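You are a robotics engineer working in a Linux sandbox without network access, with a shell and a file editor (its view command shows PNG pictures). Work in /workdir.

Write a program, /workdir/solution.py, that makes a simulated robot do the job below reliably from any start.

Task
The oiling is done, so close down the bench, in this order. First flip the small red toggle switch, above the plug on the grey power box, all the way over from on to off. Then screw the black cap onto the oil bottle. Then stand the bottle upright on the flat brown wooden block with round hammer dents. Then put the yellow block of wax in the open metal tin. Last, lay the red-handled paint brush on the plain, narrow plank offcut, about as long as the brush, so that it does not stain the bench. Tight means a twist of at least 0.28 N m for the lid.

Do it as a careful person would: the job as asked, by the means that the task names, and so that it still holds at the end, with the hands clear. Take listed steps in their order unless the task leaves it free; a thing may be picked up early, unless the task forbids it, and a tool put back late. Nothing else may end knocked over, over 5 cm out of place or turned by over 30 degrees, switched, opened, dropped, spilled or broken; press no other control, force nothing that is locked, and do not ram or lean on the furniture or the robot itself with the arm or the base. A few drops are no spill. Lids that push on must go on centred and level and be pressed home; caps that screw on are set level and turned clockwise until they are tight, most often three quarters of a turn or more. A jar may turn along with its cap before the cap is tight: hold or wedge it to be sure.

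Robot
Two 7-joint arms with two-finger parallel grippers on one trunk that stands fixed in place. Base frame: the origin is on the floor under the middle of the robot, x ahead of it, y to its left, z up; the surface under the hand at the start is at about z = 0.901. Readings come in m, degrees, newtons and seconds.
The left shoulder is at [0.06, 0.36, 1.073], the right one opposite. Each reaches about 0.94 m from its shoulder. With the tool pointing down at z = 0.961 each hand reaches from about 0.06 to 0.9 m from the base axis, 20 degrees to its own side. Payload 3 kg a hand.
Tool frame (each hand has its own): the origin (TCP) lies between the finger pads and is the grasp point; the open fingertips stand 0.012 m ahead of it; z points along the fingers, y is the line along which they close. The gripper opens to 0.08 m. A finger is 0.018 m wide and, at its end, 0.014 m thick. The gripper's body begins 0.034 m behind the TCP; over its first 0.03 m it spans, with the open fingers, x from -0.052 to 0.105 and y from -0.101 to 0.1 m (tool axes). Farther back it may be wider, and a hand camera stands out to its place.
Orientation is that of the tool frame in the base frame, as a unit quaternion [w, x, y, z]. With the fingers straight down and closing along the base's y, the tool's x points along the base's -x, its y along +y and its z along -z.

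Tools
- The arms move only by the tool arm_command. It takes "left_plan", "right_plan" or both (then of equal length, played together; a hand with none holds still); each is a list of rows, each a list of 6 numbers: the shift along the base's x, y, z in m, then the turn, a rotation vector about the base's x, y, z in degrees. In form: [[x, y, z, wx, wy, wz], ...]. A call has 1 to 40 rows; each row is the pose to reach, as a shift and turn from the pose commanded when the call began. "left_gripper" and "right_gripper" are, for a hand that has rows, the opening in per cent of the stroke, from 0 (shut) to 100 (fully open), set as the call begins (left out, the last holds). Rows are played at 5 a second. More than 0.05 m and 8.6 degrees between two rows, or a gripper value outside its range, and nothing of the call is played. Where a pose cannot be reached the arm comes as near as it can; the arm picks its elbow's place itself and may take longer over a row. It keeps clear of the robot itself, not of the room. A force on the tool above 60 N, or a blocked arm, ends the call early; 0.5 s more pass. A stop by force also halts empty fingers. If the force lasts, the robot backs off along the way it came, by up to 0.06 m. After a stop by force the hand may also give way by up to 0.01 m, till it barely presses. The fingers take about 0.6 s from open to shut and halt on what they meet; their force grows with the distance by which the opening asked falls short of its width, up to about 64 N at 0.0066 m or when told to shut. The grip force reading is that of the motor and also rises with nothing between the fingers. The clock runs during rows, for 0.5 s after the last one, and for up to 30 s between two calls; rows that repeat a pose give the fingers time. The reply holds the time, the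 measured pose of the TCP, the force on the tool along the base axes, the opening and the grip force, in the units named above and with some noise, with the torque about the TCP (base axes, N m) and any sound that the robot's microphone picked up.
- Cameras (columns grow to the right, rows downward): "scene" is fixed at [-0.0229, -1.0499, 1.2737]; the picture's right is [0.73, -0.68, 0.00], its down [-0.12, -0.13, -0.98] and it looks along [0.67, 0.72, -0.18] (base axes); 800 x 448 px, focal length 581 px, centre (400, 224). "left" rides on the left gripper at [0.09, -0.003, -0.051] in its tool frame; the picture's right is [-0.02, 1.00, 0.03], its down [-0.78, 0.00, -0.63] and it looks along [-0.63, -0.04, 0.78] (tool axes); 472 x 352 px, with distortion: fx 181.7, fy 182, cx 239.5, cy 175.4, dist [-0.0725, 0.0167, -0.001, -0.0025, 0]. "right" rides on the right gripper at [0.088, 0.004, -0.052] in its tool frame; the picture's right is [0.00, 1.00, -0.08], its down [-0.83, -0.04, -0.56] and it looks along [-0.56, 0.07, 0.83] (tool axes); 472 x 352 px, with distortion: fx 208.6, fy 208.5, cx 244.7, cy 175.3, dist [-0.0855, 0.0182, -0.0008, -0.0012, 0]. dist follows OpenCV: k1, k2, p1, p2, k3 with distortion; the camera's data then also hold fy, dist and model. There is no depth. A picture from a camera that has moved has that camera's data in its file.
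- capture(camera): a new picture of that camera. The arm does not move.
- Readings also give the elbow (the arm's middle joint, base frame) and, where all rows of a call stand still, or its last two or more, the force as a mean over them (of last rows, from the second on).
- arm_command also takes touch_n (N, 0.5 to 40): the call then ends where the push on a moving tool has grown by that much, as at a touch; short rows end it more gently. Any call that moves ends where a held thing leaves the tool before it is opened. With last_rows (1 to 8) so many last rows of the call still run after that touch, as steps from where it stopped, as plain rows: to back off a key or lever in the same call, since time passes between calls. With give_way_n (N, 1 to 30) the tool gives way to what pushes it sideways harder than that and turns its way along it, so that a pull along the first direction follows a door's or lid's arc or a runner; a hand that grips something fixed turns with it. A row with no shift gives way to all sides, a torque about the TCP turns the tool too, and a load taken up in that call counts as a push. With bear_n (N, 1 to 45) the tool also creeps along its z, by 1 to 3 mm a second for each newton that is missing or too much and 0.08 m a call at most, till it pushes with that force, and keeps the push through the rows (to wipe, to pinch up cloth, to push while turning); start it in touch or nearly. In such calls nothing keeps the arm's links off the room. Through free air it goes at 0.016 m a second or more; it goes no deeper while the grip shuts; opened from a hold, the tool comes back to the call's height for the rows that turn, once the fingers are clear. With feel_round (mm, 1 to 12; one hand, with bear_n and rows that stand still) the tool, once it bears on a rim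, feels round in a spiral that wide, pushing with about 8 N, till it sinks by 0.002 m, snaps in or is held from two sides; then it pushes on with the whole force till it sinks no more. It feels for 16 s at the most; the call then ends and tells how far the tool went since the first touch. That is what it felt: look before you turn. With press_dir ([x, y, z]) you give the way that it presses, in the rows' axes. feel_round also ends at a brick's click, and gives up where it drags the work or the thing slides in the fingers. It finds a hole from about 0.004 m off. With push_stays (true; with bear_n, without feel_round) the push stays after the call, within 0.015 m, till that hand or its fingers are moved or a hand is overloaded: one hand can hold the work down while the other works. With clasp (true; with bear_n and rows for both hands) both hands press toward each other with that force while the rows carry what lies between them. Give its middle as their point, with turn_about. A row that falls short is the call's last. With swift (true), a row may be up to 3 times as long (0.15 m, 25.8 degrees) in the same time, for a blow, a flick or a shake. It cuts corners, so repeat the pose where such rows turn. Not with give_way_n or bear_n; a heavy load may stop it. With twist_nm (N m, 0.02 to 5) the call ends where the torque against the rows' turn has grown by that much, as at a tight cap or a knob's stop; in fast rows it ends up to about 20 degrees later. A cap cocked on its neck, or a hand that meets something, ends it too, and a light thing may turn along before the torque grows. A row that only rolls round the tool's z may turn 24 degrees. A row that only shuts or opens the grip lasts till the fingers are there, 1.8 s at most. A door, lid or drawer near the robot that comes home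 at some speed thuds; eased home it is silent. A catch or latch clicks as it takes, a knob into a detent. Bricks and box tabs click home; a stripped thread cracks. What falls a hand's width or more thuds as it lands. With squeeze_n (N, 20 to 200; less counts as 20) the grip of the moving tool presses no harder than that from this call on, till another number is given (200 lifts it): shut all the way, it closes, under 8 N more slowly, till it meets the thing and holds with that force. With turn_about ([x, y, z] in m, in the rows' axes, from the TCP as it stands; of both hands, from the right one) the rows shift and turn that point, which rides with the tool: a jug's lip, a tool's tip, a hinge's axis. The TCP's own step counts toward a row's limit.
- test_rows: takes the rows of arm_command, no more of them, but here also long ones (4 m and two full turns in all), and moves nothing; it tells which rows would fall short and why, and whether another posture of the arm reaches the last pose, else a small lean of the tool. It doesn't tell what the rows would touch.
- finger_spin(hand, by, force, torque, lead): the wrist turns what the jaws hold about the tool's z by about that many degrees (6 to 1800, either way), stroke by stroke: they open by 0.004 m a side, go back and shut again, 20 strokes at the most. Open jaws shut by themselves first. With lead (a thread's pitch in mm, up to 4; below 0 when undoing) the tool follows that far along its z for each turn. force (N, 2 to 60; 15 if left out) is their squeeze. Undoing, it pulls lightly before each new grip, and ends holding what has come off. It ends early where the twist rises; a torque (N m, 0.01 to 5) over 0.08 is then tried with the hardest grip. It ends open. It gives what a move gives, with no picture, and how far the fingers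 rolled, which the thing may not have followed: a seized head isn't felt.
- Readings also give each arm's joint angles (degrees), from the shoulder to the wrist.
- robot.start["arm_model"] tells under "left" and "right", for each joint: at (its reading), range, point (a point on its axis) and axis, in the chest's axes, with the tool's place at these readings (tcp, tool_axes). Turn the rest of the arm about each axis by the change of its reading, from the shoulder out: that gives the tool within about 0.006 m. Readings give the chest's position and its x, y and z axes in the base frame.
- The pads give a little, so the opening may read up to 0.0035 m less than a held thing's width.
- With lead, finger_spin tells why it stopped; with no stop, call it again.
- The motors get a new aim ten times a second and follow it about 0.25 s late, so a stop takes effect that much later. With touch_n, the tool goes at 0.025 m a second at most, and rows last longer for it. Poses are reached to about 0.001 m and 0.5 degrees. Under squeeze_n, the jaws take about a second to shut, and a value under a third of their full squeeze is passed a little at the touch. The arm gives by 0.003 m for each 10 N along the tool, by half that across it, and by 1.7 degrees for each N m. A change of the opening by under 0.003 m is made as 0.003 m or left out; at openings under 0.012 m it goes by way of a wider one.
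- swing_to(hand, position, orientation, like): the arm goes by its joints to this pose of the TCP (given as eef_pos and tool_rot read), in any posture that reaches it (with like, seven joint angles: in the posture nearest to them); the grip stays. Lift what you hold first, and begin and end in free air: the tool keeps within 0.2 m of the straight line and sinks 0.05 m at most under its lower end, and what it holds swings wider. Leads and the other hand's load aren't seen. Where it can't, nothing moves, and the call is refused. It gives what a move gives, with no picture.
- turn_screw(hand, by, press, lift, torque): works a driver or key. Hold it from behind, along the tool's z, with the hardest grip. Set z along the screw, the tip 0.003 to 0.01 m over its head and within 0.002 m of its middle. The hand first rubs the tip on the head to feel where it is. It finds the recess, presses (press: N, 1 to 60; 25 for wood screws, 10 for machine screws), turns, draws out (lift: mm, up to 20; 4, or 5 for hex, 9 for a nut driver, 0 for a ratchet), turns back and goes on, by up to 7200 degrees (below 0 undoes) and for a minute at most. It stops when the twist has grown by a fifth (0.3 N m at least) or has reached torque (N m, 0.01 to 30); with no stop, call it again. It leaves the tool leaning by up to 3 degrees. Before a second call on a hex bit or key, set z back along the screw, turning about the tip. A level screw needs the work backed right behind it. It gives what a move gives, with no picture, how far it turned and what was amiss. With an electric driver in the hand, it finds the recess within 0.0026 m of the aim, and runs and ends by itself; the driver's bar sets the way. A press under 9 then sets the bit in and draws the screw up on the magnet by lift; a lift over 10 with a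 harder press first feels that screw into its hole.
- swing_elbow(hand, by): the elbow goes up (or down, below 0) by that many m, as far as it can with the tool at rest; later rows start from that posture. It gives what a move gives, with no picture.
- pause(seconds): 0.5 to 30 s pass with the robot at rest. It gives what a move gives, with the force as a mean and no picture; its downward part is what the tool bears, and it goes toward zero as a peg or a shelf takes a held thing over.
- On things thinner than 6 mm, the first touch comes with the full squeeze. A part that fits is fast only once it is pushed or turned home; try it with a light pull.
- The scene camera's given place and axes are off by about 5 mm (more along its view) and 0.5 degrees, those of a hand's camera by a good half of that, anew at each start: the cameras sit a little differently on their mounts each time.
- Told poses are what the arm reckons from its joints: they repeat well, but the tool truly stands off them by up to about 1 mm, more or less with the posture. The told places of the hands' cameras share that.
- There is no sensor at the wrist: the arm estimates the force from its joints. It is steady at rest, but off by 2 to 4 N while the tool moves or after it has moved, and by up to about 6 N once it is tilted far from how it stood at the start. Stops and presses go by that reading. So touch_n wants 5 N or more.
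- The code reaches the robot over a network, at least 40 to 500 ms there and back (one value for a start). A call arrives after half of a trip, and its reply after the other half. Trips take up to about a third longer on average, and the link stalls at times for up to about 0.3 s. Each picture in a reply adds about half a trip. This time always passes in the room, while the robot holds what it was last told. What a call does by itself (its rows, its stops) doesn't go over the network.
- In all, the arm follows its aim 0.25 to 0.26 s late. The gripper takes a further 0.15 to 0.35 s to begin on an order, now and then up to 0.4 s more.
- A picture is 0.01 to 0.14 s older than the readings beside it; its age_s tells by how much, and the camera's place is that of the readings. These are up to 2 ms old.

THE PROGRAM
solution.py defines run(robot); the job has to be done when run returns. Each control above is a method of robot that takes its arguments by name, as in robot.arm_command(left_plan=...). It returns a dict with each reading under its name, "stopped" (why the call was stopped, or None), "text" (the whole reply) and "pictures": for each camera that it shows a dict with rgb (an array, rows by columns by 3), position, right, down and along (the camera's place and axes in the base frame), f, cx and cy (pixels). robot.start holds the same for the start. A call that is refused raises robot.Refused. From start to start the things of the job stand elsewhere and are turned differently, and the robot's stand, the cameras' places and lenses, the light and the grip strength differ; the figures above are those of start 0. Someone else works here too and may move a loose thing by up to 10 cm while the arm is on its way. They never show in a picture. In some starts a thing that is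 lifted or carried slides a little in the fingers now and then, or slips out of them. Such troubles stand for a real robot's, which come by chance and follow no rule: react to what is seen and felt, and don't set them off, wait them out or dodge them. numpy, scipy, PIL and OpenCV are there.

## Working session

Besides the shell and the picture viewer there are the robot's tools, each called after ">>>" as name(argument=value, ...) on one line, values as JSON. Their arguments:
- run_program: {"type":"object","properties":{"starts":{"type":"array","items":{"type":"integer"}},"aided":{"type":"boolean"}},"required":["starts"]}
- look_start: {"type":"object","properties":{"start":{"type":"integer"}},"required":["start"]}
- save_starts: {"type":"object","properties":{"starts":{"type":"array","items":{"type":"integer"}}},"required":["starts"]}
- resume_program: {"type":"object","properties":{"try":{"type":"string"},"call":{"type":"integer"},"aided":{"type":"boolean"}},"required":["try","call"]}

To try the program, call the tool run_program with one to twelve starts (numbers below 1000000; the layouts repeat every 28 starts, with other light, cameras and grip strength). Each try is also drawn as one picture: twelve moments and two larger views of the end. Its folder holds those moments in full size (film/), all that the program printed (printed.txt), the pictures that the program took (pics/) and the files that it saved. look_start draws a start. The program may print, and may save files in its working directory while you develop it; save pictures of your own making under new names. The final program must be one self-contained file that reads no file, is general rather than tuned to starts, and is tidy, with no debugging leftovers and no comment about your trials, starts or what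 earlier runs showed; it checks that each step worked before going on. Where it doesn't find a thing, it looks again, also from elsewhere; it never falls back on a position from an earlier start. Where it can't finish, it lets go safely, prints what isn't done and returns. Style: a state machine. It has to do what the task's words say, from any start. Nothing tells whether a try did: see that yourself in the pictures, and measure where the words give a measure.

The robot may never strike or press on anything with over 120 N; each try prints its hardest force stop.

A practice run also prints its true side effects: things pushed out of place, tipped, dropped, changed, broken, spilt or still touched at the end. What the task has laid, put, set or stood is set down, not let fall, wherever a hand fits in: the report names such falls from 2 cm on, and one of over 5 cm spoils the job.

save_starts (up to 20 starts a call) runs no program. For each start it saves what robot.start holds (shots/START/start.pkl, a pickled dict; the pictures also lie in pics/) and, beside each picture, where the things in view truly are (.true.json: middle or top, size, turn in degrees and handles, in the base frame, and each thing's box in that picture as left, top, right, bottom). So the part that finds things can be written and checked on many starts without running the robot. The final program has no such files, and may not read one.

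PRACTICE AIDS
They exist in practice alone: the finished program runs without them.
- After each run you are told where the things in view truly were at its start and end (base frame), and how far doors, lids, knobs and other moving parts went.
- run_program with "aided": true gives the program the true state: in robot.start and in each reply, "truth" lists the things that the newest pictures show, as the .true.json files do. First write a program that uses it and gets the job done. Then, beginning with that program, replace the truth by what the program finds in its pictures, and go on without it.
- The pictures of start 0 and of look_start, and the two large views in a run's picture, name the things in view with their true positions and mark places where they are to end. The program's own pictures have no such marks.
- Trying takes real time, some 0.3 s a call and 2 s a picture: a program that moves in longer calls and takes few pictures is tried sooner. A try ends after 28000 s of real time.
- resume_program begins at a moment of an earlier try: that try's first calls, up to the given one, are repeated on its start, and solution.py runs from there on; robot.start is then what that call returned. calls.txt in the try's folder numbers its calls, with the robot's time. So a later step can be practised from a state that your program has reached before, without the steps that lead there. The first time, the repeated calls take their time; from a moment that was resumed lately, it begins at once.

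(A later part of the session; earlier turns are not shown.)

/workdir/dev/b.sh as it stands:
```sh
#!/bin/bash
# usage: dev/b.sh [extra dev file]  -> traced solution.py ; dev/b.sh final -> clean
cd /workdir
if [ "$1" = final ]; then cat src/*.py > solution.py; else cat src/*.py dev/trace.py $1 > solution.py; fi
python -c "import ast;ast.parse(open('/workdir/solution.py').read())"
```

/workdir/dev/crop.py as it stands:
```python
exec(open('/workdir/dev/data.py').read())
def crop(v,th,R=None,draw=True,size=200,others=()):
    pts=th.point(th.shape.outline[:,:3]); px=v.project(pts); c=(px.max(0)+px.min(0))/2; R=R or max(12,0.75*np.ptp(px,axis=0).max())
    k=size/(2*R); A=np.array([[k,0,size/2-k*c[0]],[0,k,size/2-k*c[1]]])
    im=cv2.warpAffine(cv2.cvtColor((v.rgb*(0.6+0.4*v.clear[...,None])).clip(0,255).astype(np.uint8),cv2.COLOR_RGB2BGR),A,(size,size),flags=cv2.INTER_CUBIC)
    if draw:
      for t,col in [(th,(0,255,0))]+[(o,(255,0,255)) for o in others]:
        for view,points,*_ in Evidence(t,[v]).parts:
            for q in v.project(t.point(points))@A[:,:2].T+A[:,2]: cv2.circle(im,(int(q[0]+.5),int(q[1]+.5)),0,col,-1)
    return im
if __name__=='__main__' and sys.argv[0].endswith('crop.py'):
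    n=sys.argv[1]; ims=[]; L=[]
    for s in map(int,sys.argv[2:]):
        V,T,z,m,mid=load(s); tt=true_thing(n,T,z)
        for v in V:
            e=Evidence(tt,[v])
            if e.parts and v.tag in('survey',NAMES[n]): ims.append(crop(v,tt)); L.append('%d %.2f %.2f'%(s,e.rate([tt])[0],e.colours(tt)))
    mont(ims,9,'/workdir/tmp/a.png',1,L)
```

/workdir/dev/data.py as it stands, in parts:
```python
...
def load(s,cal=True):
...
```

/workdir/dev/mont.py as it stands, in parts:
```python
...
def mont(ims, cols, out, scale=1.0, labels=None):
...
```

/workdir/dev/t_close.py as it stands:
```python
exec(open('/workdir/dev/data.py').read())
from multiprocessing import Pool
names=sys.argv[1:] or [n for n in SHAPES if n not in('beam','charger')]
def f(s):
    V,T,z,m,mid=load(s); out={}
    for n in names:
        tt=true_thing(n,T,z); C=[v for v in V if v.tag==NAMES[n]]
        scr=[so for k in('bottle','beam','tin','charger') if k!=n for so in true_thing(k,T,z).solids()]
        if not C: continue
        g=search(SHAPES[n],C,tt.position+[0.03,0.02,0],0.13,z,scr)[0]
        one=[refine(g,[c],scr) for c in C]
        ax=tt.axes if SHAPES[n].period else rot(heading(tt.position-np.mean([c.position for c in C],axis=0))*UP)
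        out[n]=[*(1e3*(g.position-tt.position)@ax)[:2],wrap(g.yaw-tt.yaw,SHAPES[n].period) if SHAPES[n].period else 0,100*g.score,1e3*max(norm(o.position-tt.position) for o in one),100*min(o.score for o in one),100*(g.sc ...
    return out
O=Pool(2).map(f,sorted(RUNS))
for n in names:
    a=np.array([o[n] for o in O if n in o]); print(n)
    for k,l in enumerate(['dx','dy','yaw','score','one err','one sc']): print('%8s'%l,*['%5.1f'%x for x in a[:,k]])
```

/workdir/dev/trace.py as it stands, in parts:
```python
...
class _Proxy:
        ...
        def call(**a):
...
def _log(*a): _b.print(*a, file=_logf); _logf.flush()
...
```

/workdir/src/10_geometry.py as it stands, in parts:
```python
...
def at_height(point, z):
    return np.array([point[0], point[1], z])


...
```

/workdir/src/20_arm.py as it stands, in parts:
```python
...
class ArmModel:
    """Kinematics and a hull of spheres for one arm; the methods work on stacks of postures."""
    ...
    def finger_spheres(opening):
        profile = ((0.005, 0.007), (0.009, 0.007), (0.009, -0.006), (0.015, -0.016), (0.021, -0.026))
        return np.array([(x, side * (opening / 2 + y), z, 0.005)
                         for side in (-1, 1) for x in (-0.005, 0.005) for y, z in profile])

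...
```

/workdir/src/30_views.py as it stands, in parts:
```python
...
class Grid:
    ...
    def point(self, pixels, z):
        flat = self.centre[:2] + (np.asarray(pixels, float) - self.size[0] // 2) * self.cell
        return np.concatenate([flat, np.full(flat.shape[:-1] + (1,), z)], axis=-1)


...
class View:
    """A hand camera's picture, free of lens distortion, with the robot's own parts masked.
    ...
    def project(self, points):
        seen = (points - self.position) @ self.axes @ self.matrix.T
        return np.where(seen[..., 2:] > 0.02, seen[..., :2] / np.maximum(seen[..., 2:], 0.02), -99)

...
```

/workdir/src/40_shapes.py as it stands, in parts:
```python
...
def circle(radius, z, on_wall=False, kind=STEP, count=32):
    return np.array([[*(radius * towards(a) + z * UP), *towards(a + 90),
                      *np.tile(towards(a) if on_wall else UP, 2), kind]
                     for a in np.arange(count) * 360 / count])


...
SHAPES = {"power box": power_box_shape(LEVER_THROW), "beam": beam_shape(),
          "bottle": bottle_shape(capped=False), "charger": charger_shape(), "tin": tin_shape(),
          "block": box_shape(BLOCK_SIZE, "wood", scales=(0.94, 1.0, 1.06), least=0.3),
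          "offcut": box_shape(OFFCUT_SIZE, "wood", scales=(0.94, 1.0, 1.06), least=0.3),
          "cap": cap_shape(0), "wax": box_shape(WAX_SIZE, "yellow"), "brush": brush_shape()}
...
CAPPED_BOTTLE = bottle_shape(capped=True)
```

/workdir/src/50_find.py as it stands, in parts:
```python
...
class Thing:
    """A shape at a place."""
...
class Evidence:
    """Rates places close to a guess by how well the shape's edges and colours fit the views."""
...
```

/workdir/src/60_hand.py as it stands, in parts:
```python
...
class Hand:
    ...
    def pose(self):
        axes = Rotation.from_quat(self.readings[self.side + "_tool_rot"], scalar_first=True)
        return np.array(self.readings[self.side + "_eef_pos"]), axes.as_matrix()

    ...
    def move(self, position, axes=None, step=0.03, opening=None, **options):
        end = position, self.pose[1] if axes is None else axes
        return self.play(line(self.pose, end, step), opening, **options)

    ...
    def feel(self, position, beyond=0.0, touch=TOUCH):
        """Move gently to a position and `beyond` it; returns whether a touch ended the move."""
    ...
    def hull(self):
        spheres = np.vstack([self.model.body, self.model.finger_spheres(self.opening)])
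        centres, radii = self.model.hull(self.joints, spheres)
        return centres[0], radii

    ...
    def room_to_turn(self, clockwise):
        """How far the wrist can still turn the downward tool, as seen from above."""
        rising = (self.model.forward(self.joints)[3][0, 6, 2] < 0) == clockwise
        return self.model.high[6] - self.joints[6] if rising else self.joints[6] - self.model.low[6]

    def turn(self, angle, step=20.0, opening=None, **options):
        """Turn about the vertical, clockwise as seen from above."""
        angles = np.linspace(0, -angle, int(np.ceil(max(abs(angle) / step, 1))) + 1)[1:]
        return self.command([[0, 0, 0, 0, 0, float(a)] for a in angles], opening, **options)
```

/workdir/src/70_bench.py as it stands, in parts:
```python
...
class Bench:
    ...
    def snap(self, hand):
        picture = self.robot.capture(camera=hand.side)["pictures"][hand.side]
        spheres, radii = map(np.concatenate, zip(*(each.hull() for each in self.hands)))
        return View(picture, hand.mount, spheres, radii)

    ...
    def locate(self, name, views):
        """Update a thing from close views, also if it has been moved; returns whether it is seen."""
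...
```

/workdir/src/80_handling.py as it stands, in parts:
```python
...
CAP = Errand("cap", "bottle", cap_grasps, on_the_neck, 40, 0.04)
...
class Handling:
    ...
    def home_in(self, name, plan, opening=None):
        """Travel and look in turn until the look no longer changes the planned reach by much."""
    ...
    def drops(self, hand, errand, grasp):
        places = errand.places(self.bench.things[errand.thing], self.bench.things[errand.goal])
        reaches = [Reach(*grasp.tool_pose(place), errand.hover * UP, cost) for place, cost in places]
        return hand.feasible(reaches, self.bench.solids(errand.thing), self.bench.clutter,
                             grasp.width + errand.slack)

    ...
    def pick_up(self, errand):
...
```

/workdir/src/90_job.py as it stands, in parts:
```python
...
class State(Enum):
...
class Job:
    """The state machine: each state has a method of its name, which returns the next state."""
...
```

>>> run_program(starts=[0,13], aided=true)

```text
start 0: the program ran to its end; ended at 70 s after 39 calls; force stops 1, the hardest at 77 N; side effects: oil bottle tipped; spilled 97 ml or g; oil bottle/cap is still touched; something was spilt; picture: runs/010_start0/film.png
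truly, at the start (base frame, m): power switch middle [0.709, -0.741, 1.108], turned to 24.9 degrees (shut -25.0, open 25.0); linseed oil bottle middle [0.524, -0.356, 0.985], turned 154.0 degrees; striking block middle [0.67, -0.251, 0.915], turned -46.0 degrees; beeswax block middle [0.491, -0.276, 0.913], turned -36.0 degrees; open tin middle [0.838, -0.492, 0.932], turned 87.0 degrees; paint brush middle [0.534, -0.603, 0.91], turned -50.0 degrees; wood offcut middle [0.556, -0.081, 0.919], turned -86.0 degrees
truly, at the end (base frame, m): power switch middle [0.709, -0.741, 1.095], turned to -25.0 degrees (shut -25.0, open 25.0); linseed oil bottle middle [0.53, -0.375, 0.933], turned 176.0 degrees; striking block middle [0.67, -0.251, 0.915], turned -46.0 degrees; beeswax block middle [0.483, -0.248, 0.913], turned -27.0 degrees; open tin middle [0.838, -0.492, 0.932], turned 87.0 degrees; paint brush middle [0.534, -0.603, 0.91], turned -50.0 degrees; wood offcut middle [0.556, -0.081, 0.919], turned -86.0 degrees; lid middle [0.514, -0.426, 1.066], turned -115.0 degrees; battery charger middle [0.645, -0.541, 0.928], turned -50.0 degrees; wood chip middle [0.673, -0.395, 0.903], turned 55.0 degrees; oak peg middle [0.777, -0.286, 0.913], turned -127.0 degrees; vice jaw middle [0.441, -0.66, 0.835], slid to -0.0 (shut -0.07, open 0.049); battery charger cord middle [0.695, -0.69, 0.922]; vice handle middle [0.44, -0.661, 0.801], turned to -0.0 degrees (shut 0.0, open 360.0); battery charger plug middle [0.708, -0.74, 1.016], turned -140.0 degrees; wing nut middle [0.849, -0.644, 0.919], turned -50.0 degrees
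truly, parts that move: power switch turns from -25 (shut) to 25 (open) degrees: 24.9 at the start, -25 to 24.9 on the way, -25 at the end; vice jaw slides from -70 (shut) to 49 (open) mm: -0 at the start, -0 to -0 on the way, -0 at the end; square lock nut turns from 0 (shut) to 180 (open) degrees: 180 at the start, 180 to 180 on the way, 180 at the end; vice handle turns from 0 (shut) to 360 (open) degrees: -0 at the start, -0 to -0 on the way, -0 at the end
SEAT_CAP: the cap does not go on the neck
WITHDRAW: the right arm was stopped: stopped in row 4 (right hand): the force on the tool passed its limit at 77 N (the readings are from after the stop); the commanded pose is now the measured one
Not done: put the cap on the bottle; screw the cap tight; stand the bottle on the block; put the wax in the tin; lay the brush on the offcut

start 13: the program ran to its end; ended at 69 s after 39 calls; force stops 1, the hardest at 96 N; side effects: oil bottle/cap is still touched; picture: runs/010_start13/film.png
truly, at the start (base frame, m): power switch middle [0.712, -0.679, 1.109], turned to 24.9 degrees (shut -25.0, open 25.0); linseed oil bottle middle [0.556, -0.244, 0.986], turned 129.0 degrees; striking block middle [0.587, 0.052, 0.915], turned -144.0 degrees; beeswax block middle [0.541, -0.403, 0.914], turned 36.0 degrees; open tin middle [0.747, -0.141, 0.934], turned 130.0 degrees; paint brush middle [0.544, -0.547, 0.911], turned -53.0 degrees; wood offcut middle [0.357, -0.069, 0.92], turned 38.0 degrees
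truly, at the end (base frame, m): power switch middle [0.712, -0.679, 1.096], turned to -25.0 degrees (shut -25.0, open 25.0); linseed oil bottle middle [0.549, -0.246, 1.003], turned 126.0 degrees; striking block middle [0.587, 0.052, 0.915], turned -144.0 degrees; beeswax block middle [0.541, -0.403, 0.914], turned 36.0 degrees; open tin middle [0.747, -0.141, 0.934], turned 130.0 degrees; paint brush middle [0.544, -0.547, 0.911], turned -53.0 degrees; wood offcut middle [0.357, -0.069, 0.92], turned 38.0 degrees; lid middle [0.543, -0.285, 1.075], turned -28.0 degrees; wood chip middle [0.689, -0.327, 0.904], turned 139.0 degrees; battery charger middle [0.654, -0.477, 0.929], turned -52.0 degrees; oak peg middle [0.798, -0.252, 0.914], turned -133.0 degrees; vice jaw middle [0.447, -0.59, 0.836], slid to -0.0 (shut -0.07, open 0.049); battery charger cord middle [0.7, -0.628, 0.923]; vice handle middle [0.445, -0.591, 0.802], turned to -0.0 degrees (shut 0.0, open 360.0); battery charger plug middle [0.712, -0.678, 1.017], turned -142.0 degrees; wooden mallet middle [0.988, -0.052, 0.939], turned 38.0 degrees
truly, parts that move: power switch turns from -25 (shut) to 25 (open) degrees: 24.9 at the start, -25 to 24.9 on the way, -25 at the end; vice jaw slides from -70 (shut) to 49 (open) mm: -0 at the start, -0 to -0 on the way, -0 at the end; square lock nut turns from 0 (shut) to 180 (open) degrees: 180 at the start, 180 to 180 on the way, 180 at the end; vice handle turns from 0 (shut) to 360 (open) degrees: -0 at the start, -0 to -0 on the way, -0 at the end
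SEAT_CAP: the cap does not go on the neck
WITHDRAW: the right arm was stopped: stopped in row 3 (right hand): the force on the tool passed its limit at 96 N (the readings are from after the stop); the commanded pose is now the measured one
Not done: put the cap on the bottle; screw the cap tight; stand the bottle on the block; put the wax in the tin; lay the brush on the offcut
```

```bash
cd /workdir && cat runs/010_start0/log.txt | cut -c1-260; tail -n 16 runs/010_start13/log.txt | cut -c1-260
```

```text
1 snap#0 l survey<survey
2 snap#1 r survey<survey
   survey z 0.9006 power box [ 719.1 -752.5  900.6] yaw-52 s0.42; beam [ 839.3 -415.4  900.6] yaw40 s0.58; bottle [ 522.4 -355.8  900.6] yaw0 s0.31; charger [ 646.7 -542.1  900.6] yaw-50 s0.34; tin [ 837.2 -491.3  900.6] yaw0 s0.42; block [ 669.2 -250.6  900.6
18 t23 l go<travel<park n16 p329.1,499.7,1300.0 o80.1 F1,-0,0 Mz0.07 q23,-51,-26,121,-21,106,0 gripper: 100.0  
19 t25 r go<travel<home_in n9 p675.2,-696.4,1143.2 o0.0 F-2,-2,3 Mz0.30 q-20,9,-10,111,-68,18,81 gripper: 0.0  
20 snap#12 r inspect<home_in<switch_off
   locate power box True [ 716.3 -753.4  900.6] yaw-51 s0.38 
21 t26 r go<travel<home_in n1 p670.9,-697.3,1142.4 o0.0 F-1,-2,3 Mz0.43 q-20,9,-10,112,-68,17,81 gripper: 0.0  
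22 t29 r move<switch_off n3 p702.6,-736.0,1143.6 o0.0 F-1,-2,3 Mz0.38 q touch_n: 12  
23 t31 r move<switch_off n9 p703.8,-736.3,1113.2 o0.0 F-0,-2,7 Mz0.24 q touch_n: 40  HEARD click
24 t33 r move<switch_off n4 p671.0,-697.5,1112.0 o0.0 F-0,-3,2 Mz0.33 q   
25 t34 r move<switch_off n2 p671.9,-698.5,1143.2 o0.0 F-1,-2,3 Mz0.34 q   
26 snap#13 r switch_off
27 t36 r go<travel<home_in n9 p488.3,-468.2,986.3 o53.7 F0,-1,1 Mz-0.05 q-8,-11,-6,145,-2,46,48 gripper: 67.5  
28 snap#14 r inspect<home_in<pick_up<seat_cap
   locate cap True [ 489.7 -469.8  900.6] yaw0 s0.44  true [ 489. -469.  909.] yaw-103.0
29 t38 r go<travel<home_in n1 p489.1,-470.5,984.8 o53.7 F0,-1,1 Mz0.10 q-8,-11,-7,145,-2,46,47 gripper: 67.5  
30 t42 r feel<pick_up<seat_cap n12 p490.1,-469.6,915.8 o53.7 F0,-1,1 Mz0.16 q touch_n: 7.0  
31 t43 r grip<pick_up<seat_cap n1 p490.1,-469.6,915.9 o30.9 F0,-1,1 Mz0.15 q squeeze_n: 40, gripper: 0.0  
32 t45 r move<pick_up<seat_cap n4 p489.6,-470.0,985.4 o30.9 F-0,-0,-1 Mz-0.03 q   
33 t47 r go<travel<home_in n8 p522.7,-355.4,1114.3 o30.9 F-0,0,1 Mz-0.03 q-3,-16,3,130,1,66,60   
34 snap#15 r inspect<home_in<let_down<seat_cap
   grasp [ 0.4  0.3 15.3] [  0.2   0.1 -60. ] held [ 522.3 -355.7 1099. ] yaw-0 s0.44  true [ 522. -354. 1108.] yaw-103.0
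   locate bottle True [ 523.6 -354.5  900.6] yaw0 s0.33  true [ 524. -356.  985.] yaw154.0
35 t48 r go<travel<home_in n1 p523.9,-354.3,1114.5 o30.9 F-0,-0,1 Mz0.07 q-3,-16,3,130,1,67,60   
36 t50 r feel<let_down<seat_cap n14 p523.9,-354.1,1083.7 o30.9 F0,-1,2 Mz0.07 q touch_n: 7.0 STOP stopped in row 7 (right hand): the force on the tool changed by as much as was asked; the commanded pose now lies on the row's line, as far along as the tool got 
37 t51 r move<shift<feel n1 p523.9,-354.1,1083.7 o30.9 F0,-1,2 Mz0.06 q   
38 t68 r seat_cap n2 p528.3,-352.2,1084.7 o30.9 F-2,-2,6 Mz0.03 q bear_n: 10, feel_round: 5  
## SEAT_CAP: the cap does not go on the neck
39 t70 r go<travel<put_back n5 p513.9,-425.4,1069.5 o31.2 F0,-1,-1 Mz0.12 q-7,-16,-2,137,0,57,52  STOP stopped in row 4 (right hand): the force on the tool passed its limit at 77 N (the readings are from after the stop); the commanded pose is now the measured 
## WITHDRAW: the right arm was stopped: stopped in row 4 (right hand): the force on the tool passed its limit at 77 N (the readings are from after the stop); the commanded pose is now the measured one
## Not done: put the cap on the bottle; screw the cap tight; stand the bottle on the block; put the wax in the tin; lay the brush on the offcut
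cpu 7
30 t41 r feel<pick_up<seat_cap n11 p492.4,-347.3,918.6 o53.6 F2,0,2 Mz0.17 q touch_n: 7.0  
31 t43 r grip<pick_up<seat_cap n1 p492.4,-347.5,918.9 o30.6 F0,1,2 Mz0.21 q squeeze_n: 40, gripper: 0.0  
32 t44 r move<pick_up<seat_cap n4 p491.3,-346.8,988.7 o30.6 F1,0,-1 Mz0.00 q   
33 t47 r go<travel<home_in n9 p554.9,-243.9,1116.8 o30.6 F1,1,1 Mz0.11 q-0,-9,13,122,2,66,86   
34 snap#15 r inspect<home_in<let_down<seat_cap
   grasp [ 0.5 -0.5 15.2] [  0.4   0.1 -74.8] held [ 554.4 -243.4 1101.6] yaw0 s0.45  true [ 555. -245. 1109.] yaw-29.0
   locate bottle True [ 554.9 -241.6  903.7] yaw0 s0.54  true [ 556. -244.  986.] yaw129.0
35 t48 r go<travel<home_in n1 p554.8,-243.1,1118.2 o30.6 F1,-1,0 Mz0.09 q-0,-9,13,122,3,67,86   
36 t50 r feel<let_down<seat_cap n15 p555.8,-242.1,1086.6 o30.6 F0,1,1 Mz0.05 q touch_n: 7.0 STOP stopped in row 6 (right hand): the force on the tool changed by as much as was asked; the commanded pose now lies on the row's line, as far along as the tool got 
37 t51 r move<shift<feel n1 p555.8,-242.2,1086.6 o30.6 F-0,1,1 Mz0.03 q   
38 t68 r seat_cap n2 p556.6,-247.4,1087.0 o30.6 F3,-0,7 Mz-0.07 q bear_n: 10, feel_round: 5  
## SEAT_CAP: the cap does not go on the neck
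39 t69 r go<travel<put_back n5 p540.4,-285.6,1064.5 o32.8 F4,2,5 Mz0.09 q-2,-12,10,134,4,55,81  STOP stopped in row 3 (right hand): the force on the tool passed its limit at 96 N (the readings are from after the stop); the commanded pose is now the measured on
## WITHDRAW: the right arm was stopped: stopped in row 3 (right hand): the force on the tool passed its limit at 96 N (the readings are from after the stop); the commanded pose is now the measured one
## Not done: put the cap on the bottle; screw the cap tight; stand the bottle on the block; put the wax in the tin; lay the brush on the offcut
cpu 7
```

```bash
cd /workdir && cat > dev/rundata.py <<'EOF'
exec(open('/workdir/dev/crop.py').read())
def load_run(d):
    d=glob.glob('/workdir/runs/'+d)[0] if not d.startswith('/') else d
    P=pickle.load(open(d+'/pics.pkl','rb')); K=pickle.load(open(d+'/states.pkl','rb'))
    for p in P: p['rgb']=cv2.imdecode(p['rgb'],1)
    st=dict(P[0]['readings']); st['pictures']={p['cam']:p for p in P[:2]}
    M={h:ArmModel(st,h) for h in('left','right')}; mounts={h:K[-1]['mounts'][h].copy() if K else np.zeros(6) for h in M}
    V=[]
    for p in P:
        r=p['readings']; C=[M[h].hull(np.array(r[h+'_joint angles']),np.vstack([M[h].body,M[h].finger_spheres(r[h+'_opening'])])) for h in M]
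        v=View(p,mounts[p['cam']],np.vstack([c[0][0] for c in C]),np.concatenate([c[1] for c in C])); v.tag=p['tag']; v.truth=p['truth']; v.cam=p['cam']; v.readings=r; V.append(v)
        v.pose=np.array(r[v.cam+'_eef_pos']),Rotation.from_quat(r[v.cam+'_tool_rot'],scalar_first=True).as_matrix()
    return V,K,mounts
def bgr(v): return cv2.cvtColor(v.rgb.clip(0,255).astype(np.uint8),cv2.COLOR_RGB2BGR)
def overlay(v,things,k=2,gamma=1):
    im=cv2.resize(bgr(v),None,fx=k,fy=k,interpolation=cv2.INTER_CUBIC); im=(255*(im/255.)**gamma).astype(np.uint8)
    for t in things:
        for view,points,*_ in Evidence(t,[v]).parts:
            for q in (v.project(t.point(points))+0.5)*k: cv2.circle(im,(int(q[0]),int(q[1])),1,(0,255,0),-1)
    return im
if sys.argv[0].endswith('rundata.py'):
    ims=[];L=[]
    for a in sys.argv[1:]:
        d,ii=a.split(':'); V,K,m=load_run(d)
        for i in map(int,ii.split(',')):
            i%=len(V); k=[k for k in K if k['pic']<=i][-1] if K and K[0]['pic']<=i else None; T=[]
            if k:
                sh=lambda n: CAPPED_BOTTLE if n=='bottle' and 'cap' not in k['things'] else SHAPES[n]
                T=[Thing(sh(n),*t) for n,t in {**k['things'],**k['held']}.items() if n not in('beam','charger')]
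            ims.append(overlay(V[i],T)); L.append(a.split(':')[0]+' #%d'%i)
    c=2 if len(ims)<=4 else 3 if len(ims)<=9 else 4
    mont(ims,c,'/workdir/tmp/a.png',1.75/c,L)
EOF
python dev/rundata.py 010_start0:14,15 010_start13:14,15
```

```text
(no output)
```

View /workdir/tmp/a.png

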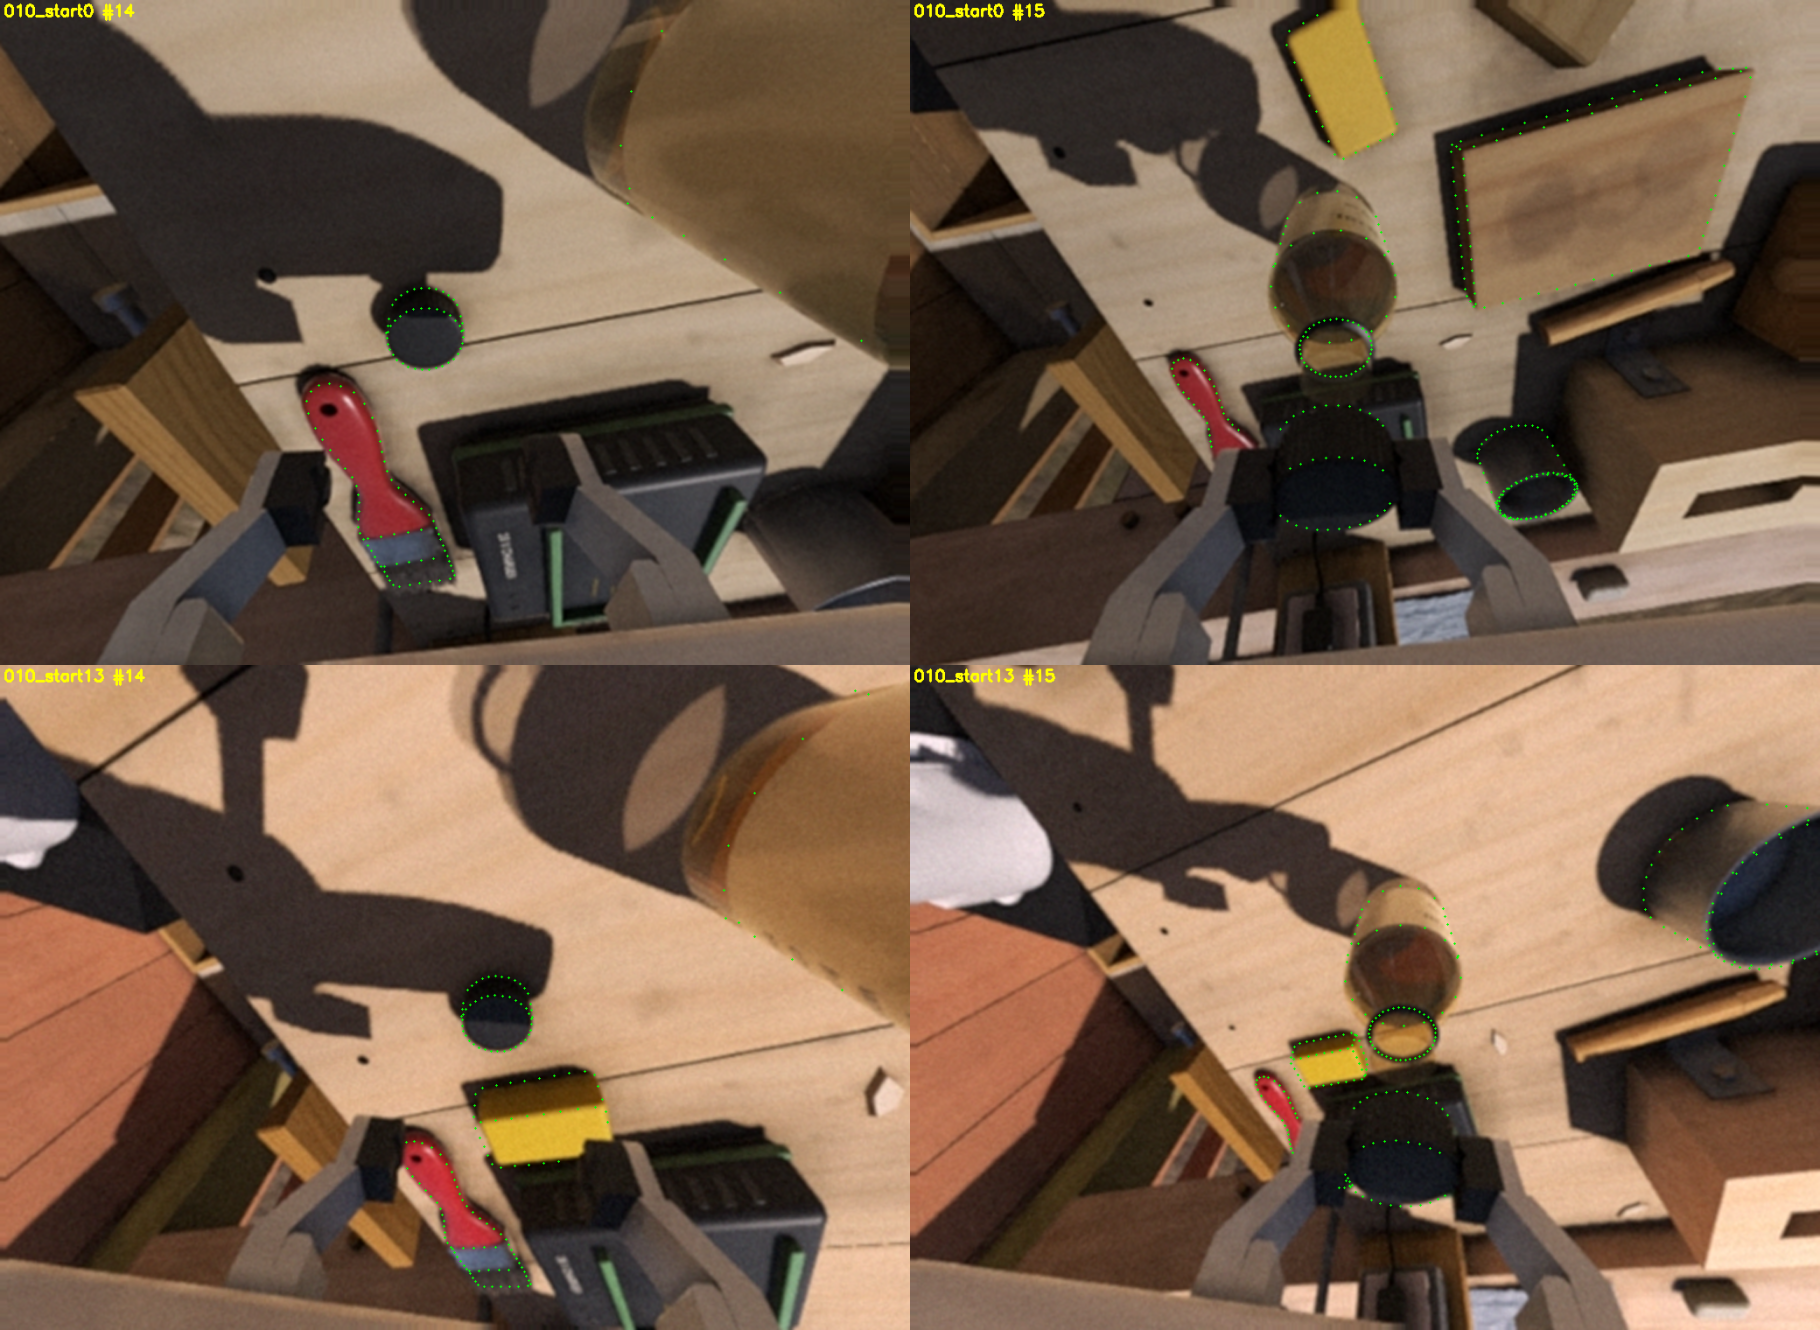

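```bash
cd /workdir
cat > tmp/x.py <<'EOF'
ATTEMPTS=1
def _seat(self):
    self.handling.pick_up(CAP); hand=self.handling.carrier; B=self.bench
    reach=self.handling.home_in('bottle',lambda:self.handling.drops(hand,CAP,hand.load.grasp))
    est=[]; R0=hand.pose[1]
    hand.turn(min(hand.room_to_turn(True),170))
    for k in range(4):
        if k: hand.turn(-90)
        hand.call('pause',seconds=0.5)
        B.locate('bottle',[B.snap(hand)]); est.append(B.things['bottle'].position)
    _log('EST',np.round(np.array(est)*1e3,2).tolist())
    c=np.mean(est,axis=0); zs=reach.position[2]
    hand.turn(90)
    res=[]
    for d in([1,0,0],[-1,0,0],[0,1,0],[0,-1,0]):
        for r in np.arange(3,-2,-0.5):
            p=c+np.array(d)*r*1e-3
            hand.move(at_height(p,zs+0.016)); hand.feel(at_height(p,zs+0.004),touch=5); q=hand.pose[0]; F=hand.force
            hand.move(at_height(q,zs+0.016))
            _log('PROBE',d,r,np.round((q-at_height(c,zs))*1e3,1),F)
            if q[2]-zs<0.006: break
        hand.move(at_height(c,zs+0.04)); B.locate('bottle',[B.snap(hand)])
    return State.END
Job.seat_cap=_seat
Job.switch_off=Job.step_done
EOF
dev/b.sh tmp/x.py
```

```text
(no output)
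```

>>> run_program(starts=[13], aided=true)

```text
start 13: the program ran to its end; ended at 129 s after 128 calls; force stops 0; side effects: oil bottle/cap is still touched; picture: runs/011_start13/film.png
truly, at the start (base frame, m): power switch middle [0.712, -0.679, 1.109], turned to 24.9 degrees (shut -25.0, open 25.0); linseed oil bottle middle [0.556, -0.244, 0.986], turned 129.0 degrees; striking block middle [0.587, 0.052, 0.915], turned -144.0 degrees; beeswax block middle [0.541, -0.403, 0.914], turned 36.0 degrees; open tin middle [0.747, -0.141, 0.934], turned 130.0 degrees; paint brush middle [0.544, -0.547, 0.911], turned -53.0 degrees; wood offcut middle [0.357, -0.069, 0.92], turned 38.0 degrees
truly, at the end (base frame, m): power switch middle [0.712, -0.679, 1.109], turned to 24.9 degrees (shut -25.0, open 25.0); linseed oil bottle middle [0.556, -0.244, 0.986], turned 129.0 degrees; striking block middle [0.587, 0.052, 0.915], turned -144.0 degrees; beeswax block middle [0.541, -0.403, 0.914], turned 36.0 degrees; open tin middle [0.747, -0.141, 0.934], turned 130.0 degrees; paint brush middle [0.544, -0.547, 0.911], turned -53.0 degrees; wood offcut middle [0.357, -0.069, 0.92], turned 38.0 degrees; lid middle [0.555, -0.245, 1.109], turned 32.0 degrees; wood chip middle [0.689, -0.327, 0.904], turned 139.0 degrees; oak peg middle [0.798, -0.252, 0.914], turned -133.0 degrees; battery charger middle [0.654, -0.477, 0.929], turned -52.0 degrees; wooden mallet middle [0.988, -0.052, 0.939], turned 38.0 degrees
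truly, parts that move: power switch turns from -25 (shut) to 25 (open) degrees: 24.9 at the start, 24.9 to 24.9 on the way, 24.9 at the end; vice jaw slides from -70 (shut) to 49 (open) mm: -0 at the start, -0 to -0 on the way, -0 at the end; vice handle turns from 0 (shut) to 360 (open) degrees: -0 at the start, -0 to -0 on the way, -0 at the end
Not done: put the cap on the bottle; screw the cap tight; stand the bottle on the block; put the wax in the tin; lay the brush on the offcut
```

```bash
cd /workdir && grep -E "EST|PROBE|locate|turn<|grasp" runs/011_start13/log.txt | cut -c1-200
```

```text
   locate cap True [ 492.  -347.7  904.2] yaw0 s0.41  true [ 493. -348.  910.] yaw-30.0
   grasp [ 0.5 -0.2 15.4] [ 0.1 -0.3 14.9] held [ 553.6 -243.6 1102.7] yaw-0 s0.41  true [ 554. -245. 1109.] yaw-30.0
   locate bottle True [ 553.3 -245.   904.2] yaw0 s0.44  true [ 556. -244.  986.] yaw129.0
28 t37 r turn<_seat n6 p554.0,-245.2,1117.6 o30.6 F3,-0,0 Mz0.00 q   
   locate bottle True [ 555.7 -242.3  904.2] yaw0 s0.43  true [ 556. -244.  986.] yaw129.0
31 t40 r turn<_seat n5 p554.1,-245.2,1117.7 o30.6 F3,1,2 Mz0.10 q   
   locate bottle True [ 553.6 -243.5  904.2] yaw0 s0.48  true [ 556. -244.  986.] yaw129.0
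34 t43 r turn<_seat n5 p553.7,-245.0,1117.4 o30.6 F1,1,-0 Mz0.09 q   
   locate bottle True [ 554.9 -245.4  904.2] yaw0 s0.55  true [ 556. -244.  986.] yaw129.0
37 t45 r turn<_seat n5 p554.5,-245.1,1117.5 o30.6 F1,0,-0 Mz0.04 q   
   locate bottle True [ 556.3 -244.2  904.2] yaw0 s0.42  true [ 556. -244.  986.] yaw129.0
EST [[555.67, -242.29, 904.16], [553.56, -243.52, 904.16], [554.89, -245.41, 904.16], [556.33, -244.18, 904.16]]
40 t48 r turn<_seat n5 p554.5,-245.0,1117.4 o30.6 F2,2,-1 Mz-0.07 q   
PROBE [1, 0, 0] 3.0 [ 2.4 -0.6  9.1] [ 3.2  1.  -1. ]
PROBE [1, 0, 0] 2.5 [3.2 0.2 9.2] [1.4 1.6 2.1]
PROBE [1, 0, 0] 2.0 [1.8 0.1 9.2] [2.6 0.4 1.8]
PROBE [1, 0, 0] 1.5 [1.9 0.2 9.3] [0.1 0.6 3.4]
PROBE [1, 0, 0] 1.0 [0.7 0.2 4. ] [ 1.6 -0.1  3.8]
   locate bottle True [ 554.8 -245.3  904.2] yaw0 s0.55  true [ 556. -244.  986.] yaw129.0
PROBE [-1, 0, 0] 3.0 [-2.3  0.2  9.2] [0.3 0.1 2. ]
PROBE [-1, 0, 0] 2.5 [-2.7 -0.1  9.3] [0.9 0.7 0.2]
PROBE [-1, 0, 0] 2.0 [-2.1 -0.1  9.3] [0.8 2.  0. ]
PROBE [-1, 0, 0] 1.5 [-1.3  0.4  9.3] [ 2.1 -0.1  1.7]
PROBE [-1, 0, 0] 1.0 [-0.7  0.3  9.1] [0.9 1.2 2.3]
PROBE [-1, 0, 0] 0.5 [-0.2  0.1  9.1] [-0.9  0.1  1.1]
PROBE [-1, 0, 0] 0.0 [-0.2 -0.1  3.3] [0.2 2.3 1.4]
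   locate bottle True [ 554.9 -245.3  904.2] yaw0 s0.55  true [ 556. -244.  986.] yaw129.0
PROBE [0, 1, 0] 3.0 [0.4 3.5 9.2] [2.2 1.2 0.3]
PROBE [0, 1, 0] 2.5 [0.4 2.8 9.3] [2.4 0.5 2.7]
PROBE [0, 1, 0] 2.0 [0.3 1.1 4.2] [ 1.4 -0.5  1.1]
   locate bottle True [ 554.9 -245.3  904.2] yaw0 s0.54  true [ 556. -244.  986.] yaw129.0
PROBE [0, -1, 0] 3.0 [ 0.6 -2.7  9. ] [-0.4  0.9  1.9]
PROBE [0, -1, 0] 2.5 [ 0.3 -2.2  9.1] [ 0.5  0.3 -0.1]
PROBE [0, -1, 0] 2.0 [-0.3 -1.7  9.3] [-0.6 -0.5  0.9]
PROBE [0, -1, 0] 1.5 [ 0.7 -1.1  9.3] [-0.1  0.7 -0.6]
PROBE [0, -1, 0] 1.0 [ 0.5 -1.3  9.1] [1.1 0.2 0. ]
PROBE [0, -1, 0] 0.5 [-0.3 -0.1  4.6] [1.1 0.7 0.9]
   locate bottle True [ 554.7 -245.5  904.2] yaw0 s0.54  true [ 556. -244.  986.] yaw129.0
```

```bash
cd /workdir && cat > dev/t_fing.py <<'EOF'
exec(open('/workdir/dev/rundata.py').read())
def rect(v,img,x=0.009,k=8):
    r=v.readings; p=np.array(r[v.cam+'_eef_pos']); R=Rotation.from_quat(r[v.cam+'_tool_rot'],scalar_first=True).as_matrix()
    Y,Z=np.meshgrid(np.arange(-75*k,75*k)/k*1e-3,np.arange(20*k,-45*k,-1)/k*1e-3)
    px=v.project(p+np.dstack([0*Y+x,Y,Z])@R.T).astype(np.float32)
    return cv2.remap(img,px,None,cv2.INTER_CUBIC)
if sys.argv[0].endswith('t_fing.py'):
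  ims=[]
  for s in(1,2,3):
    V,T,z,m,mid=load(s)
    for c in('left','right'):
        S=[v for v in V if v.cam==c and v.tag=='survey']
        im=np.mean([rect(v,bgr(v)) for v in S],axis=0); im=(255*(im/255)**0.6).astype(np.uint8)
        for y in range(-70,71,10):
            for zz in range(-40,20,10): cv2.circle(im,((y+75)*8,(20-zz)*8),2,(0,255,0) if y and zz else (0,0,255),-1)
        ims.append(im)
  mont(ims,2,'/workdir/tmp/a.png',0.8)
EOF
python dev/t_fing.py
```

```text
(no output)
```

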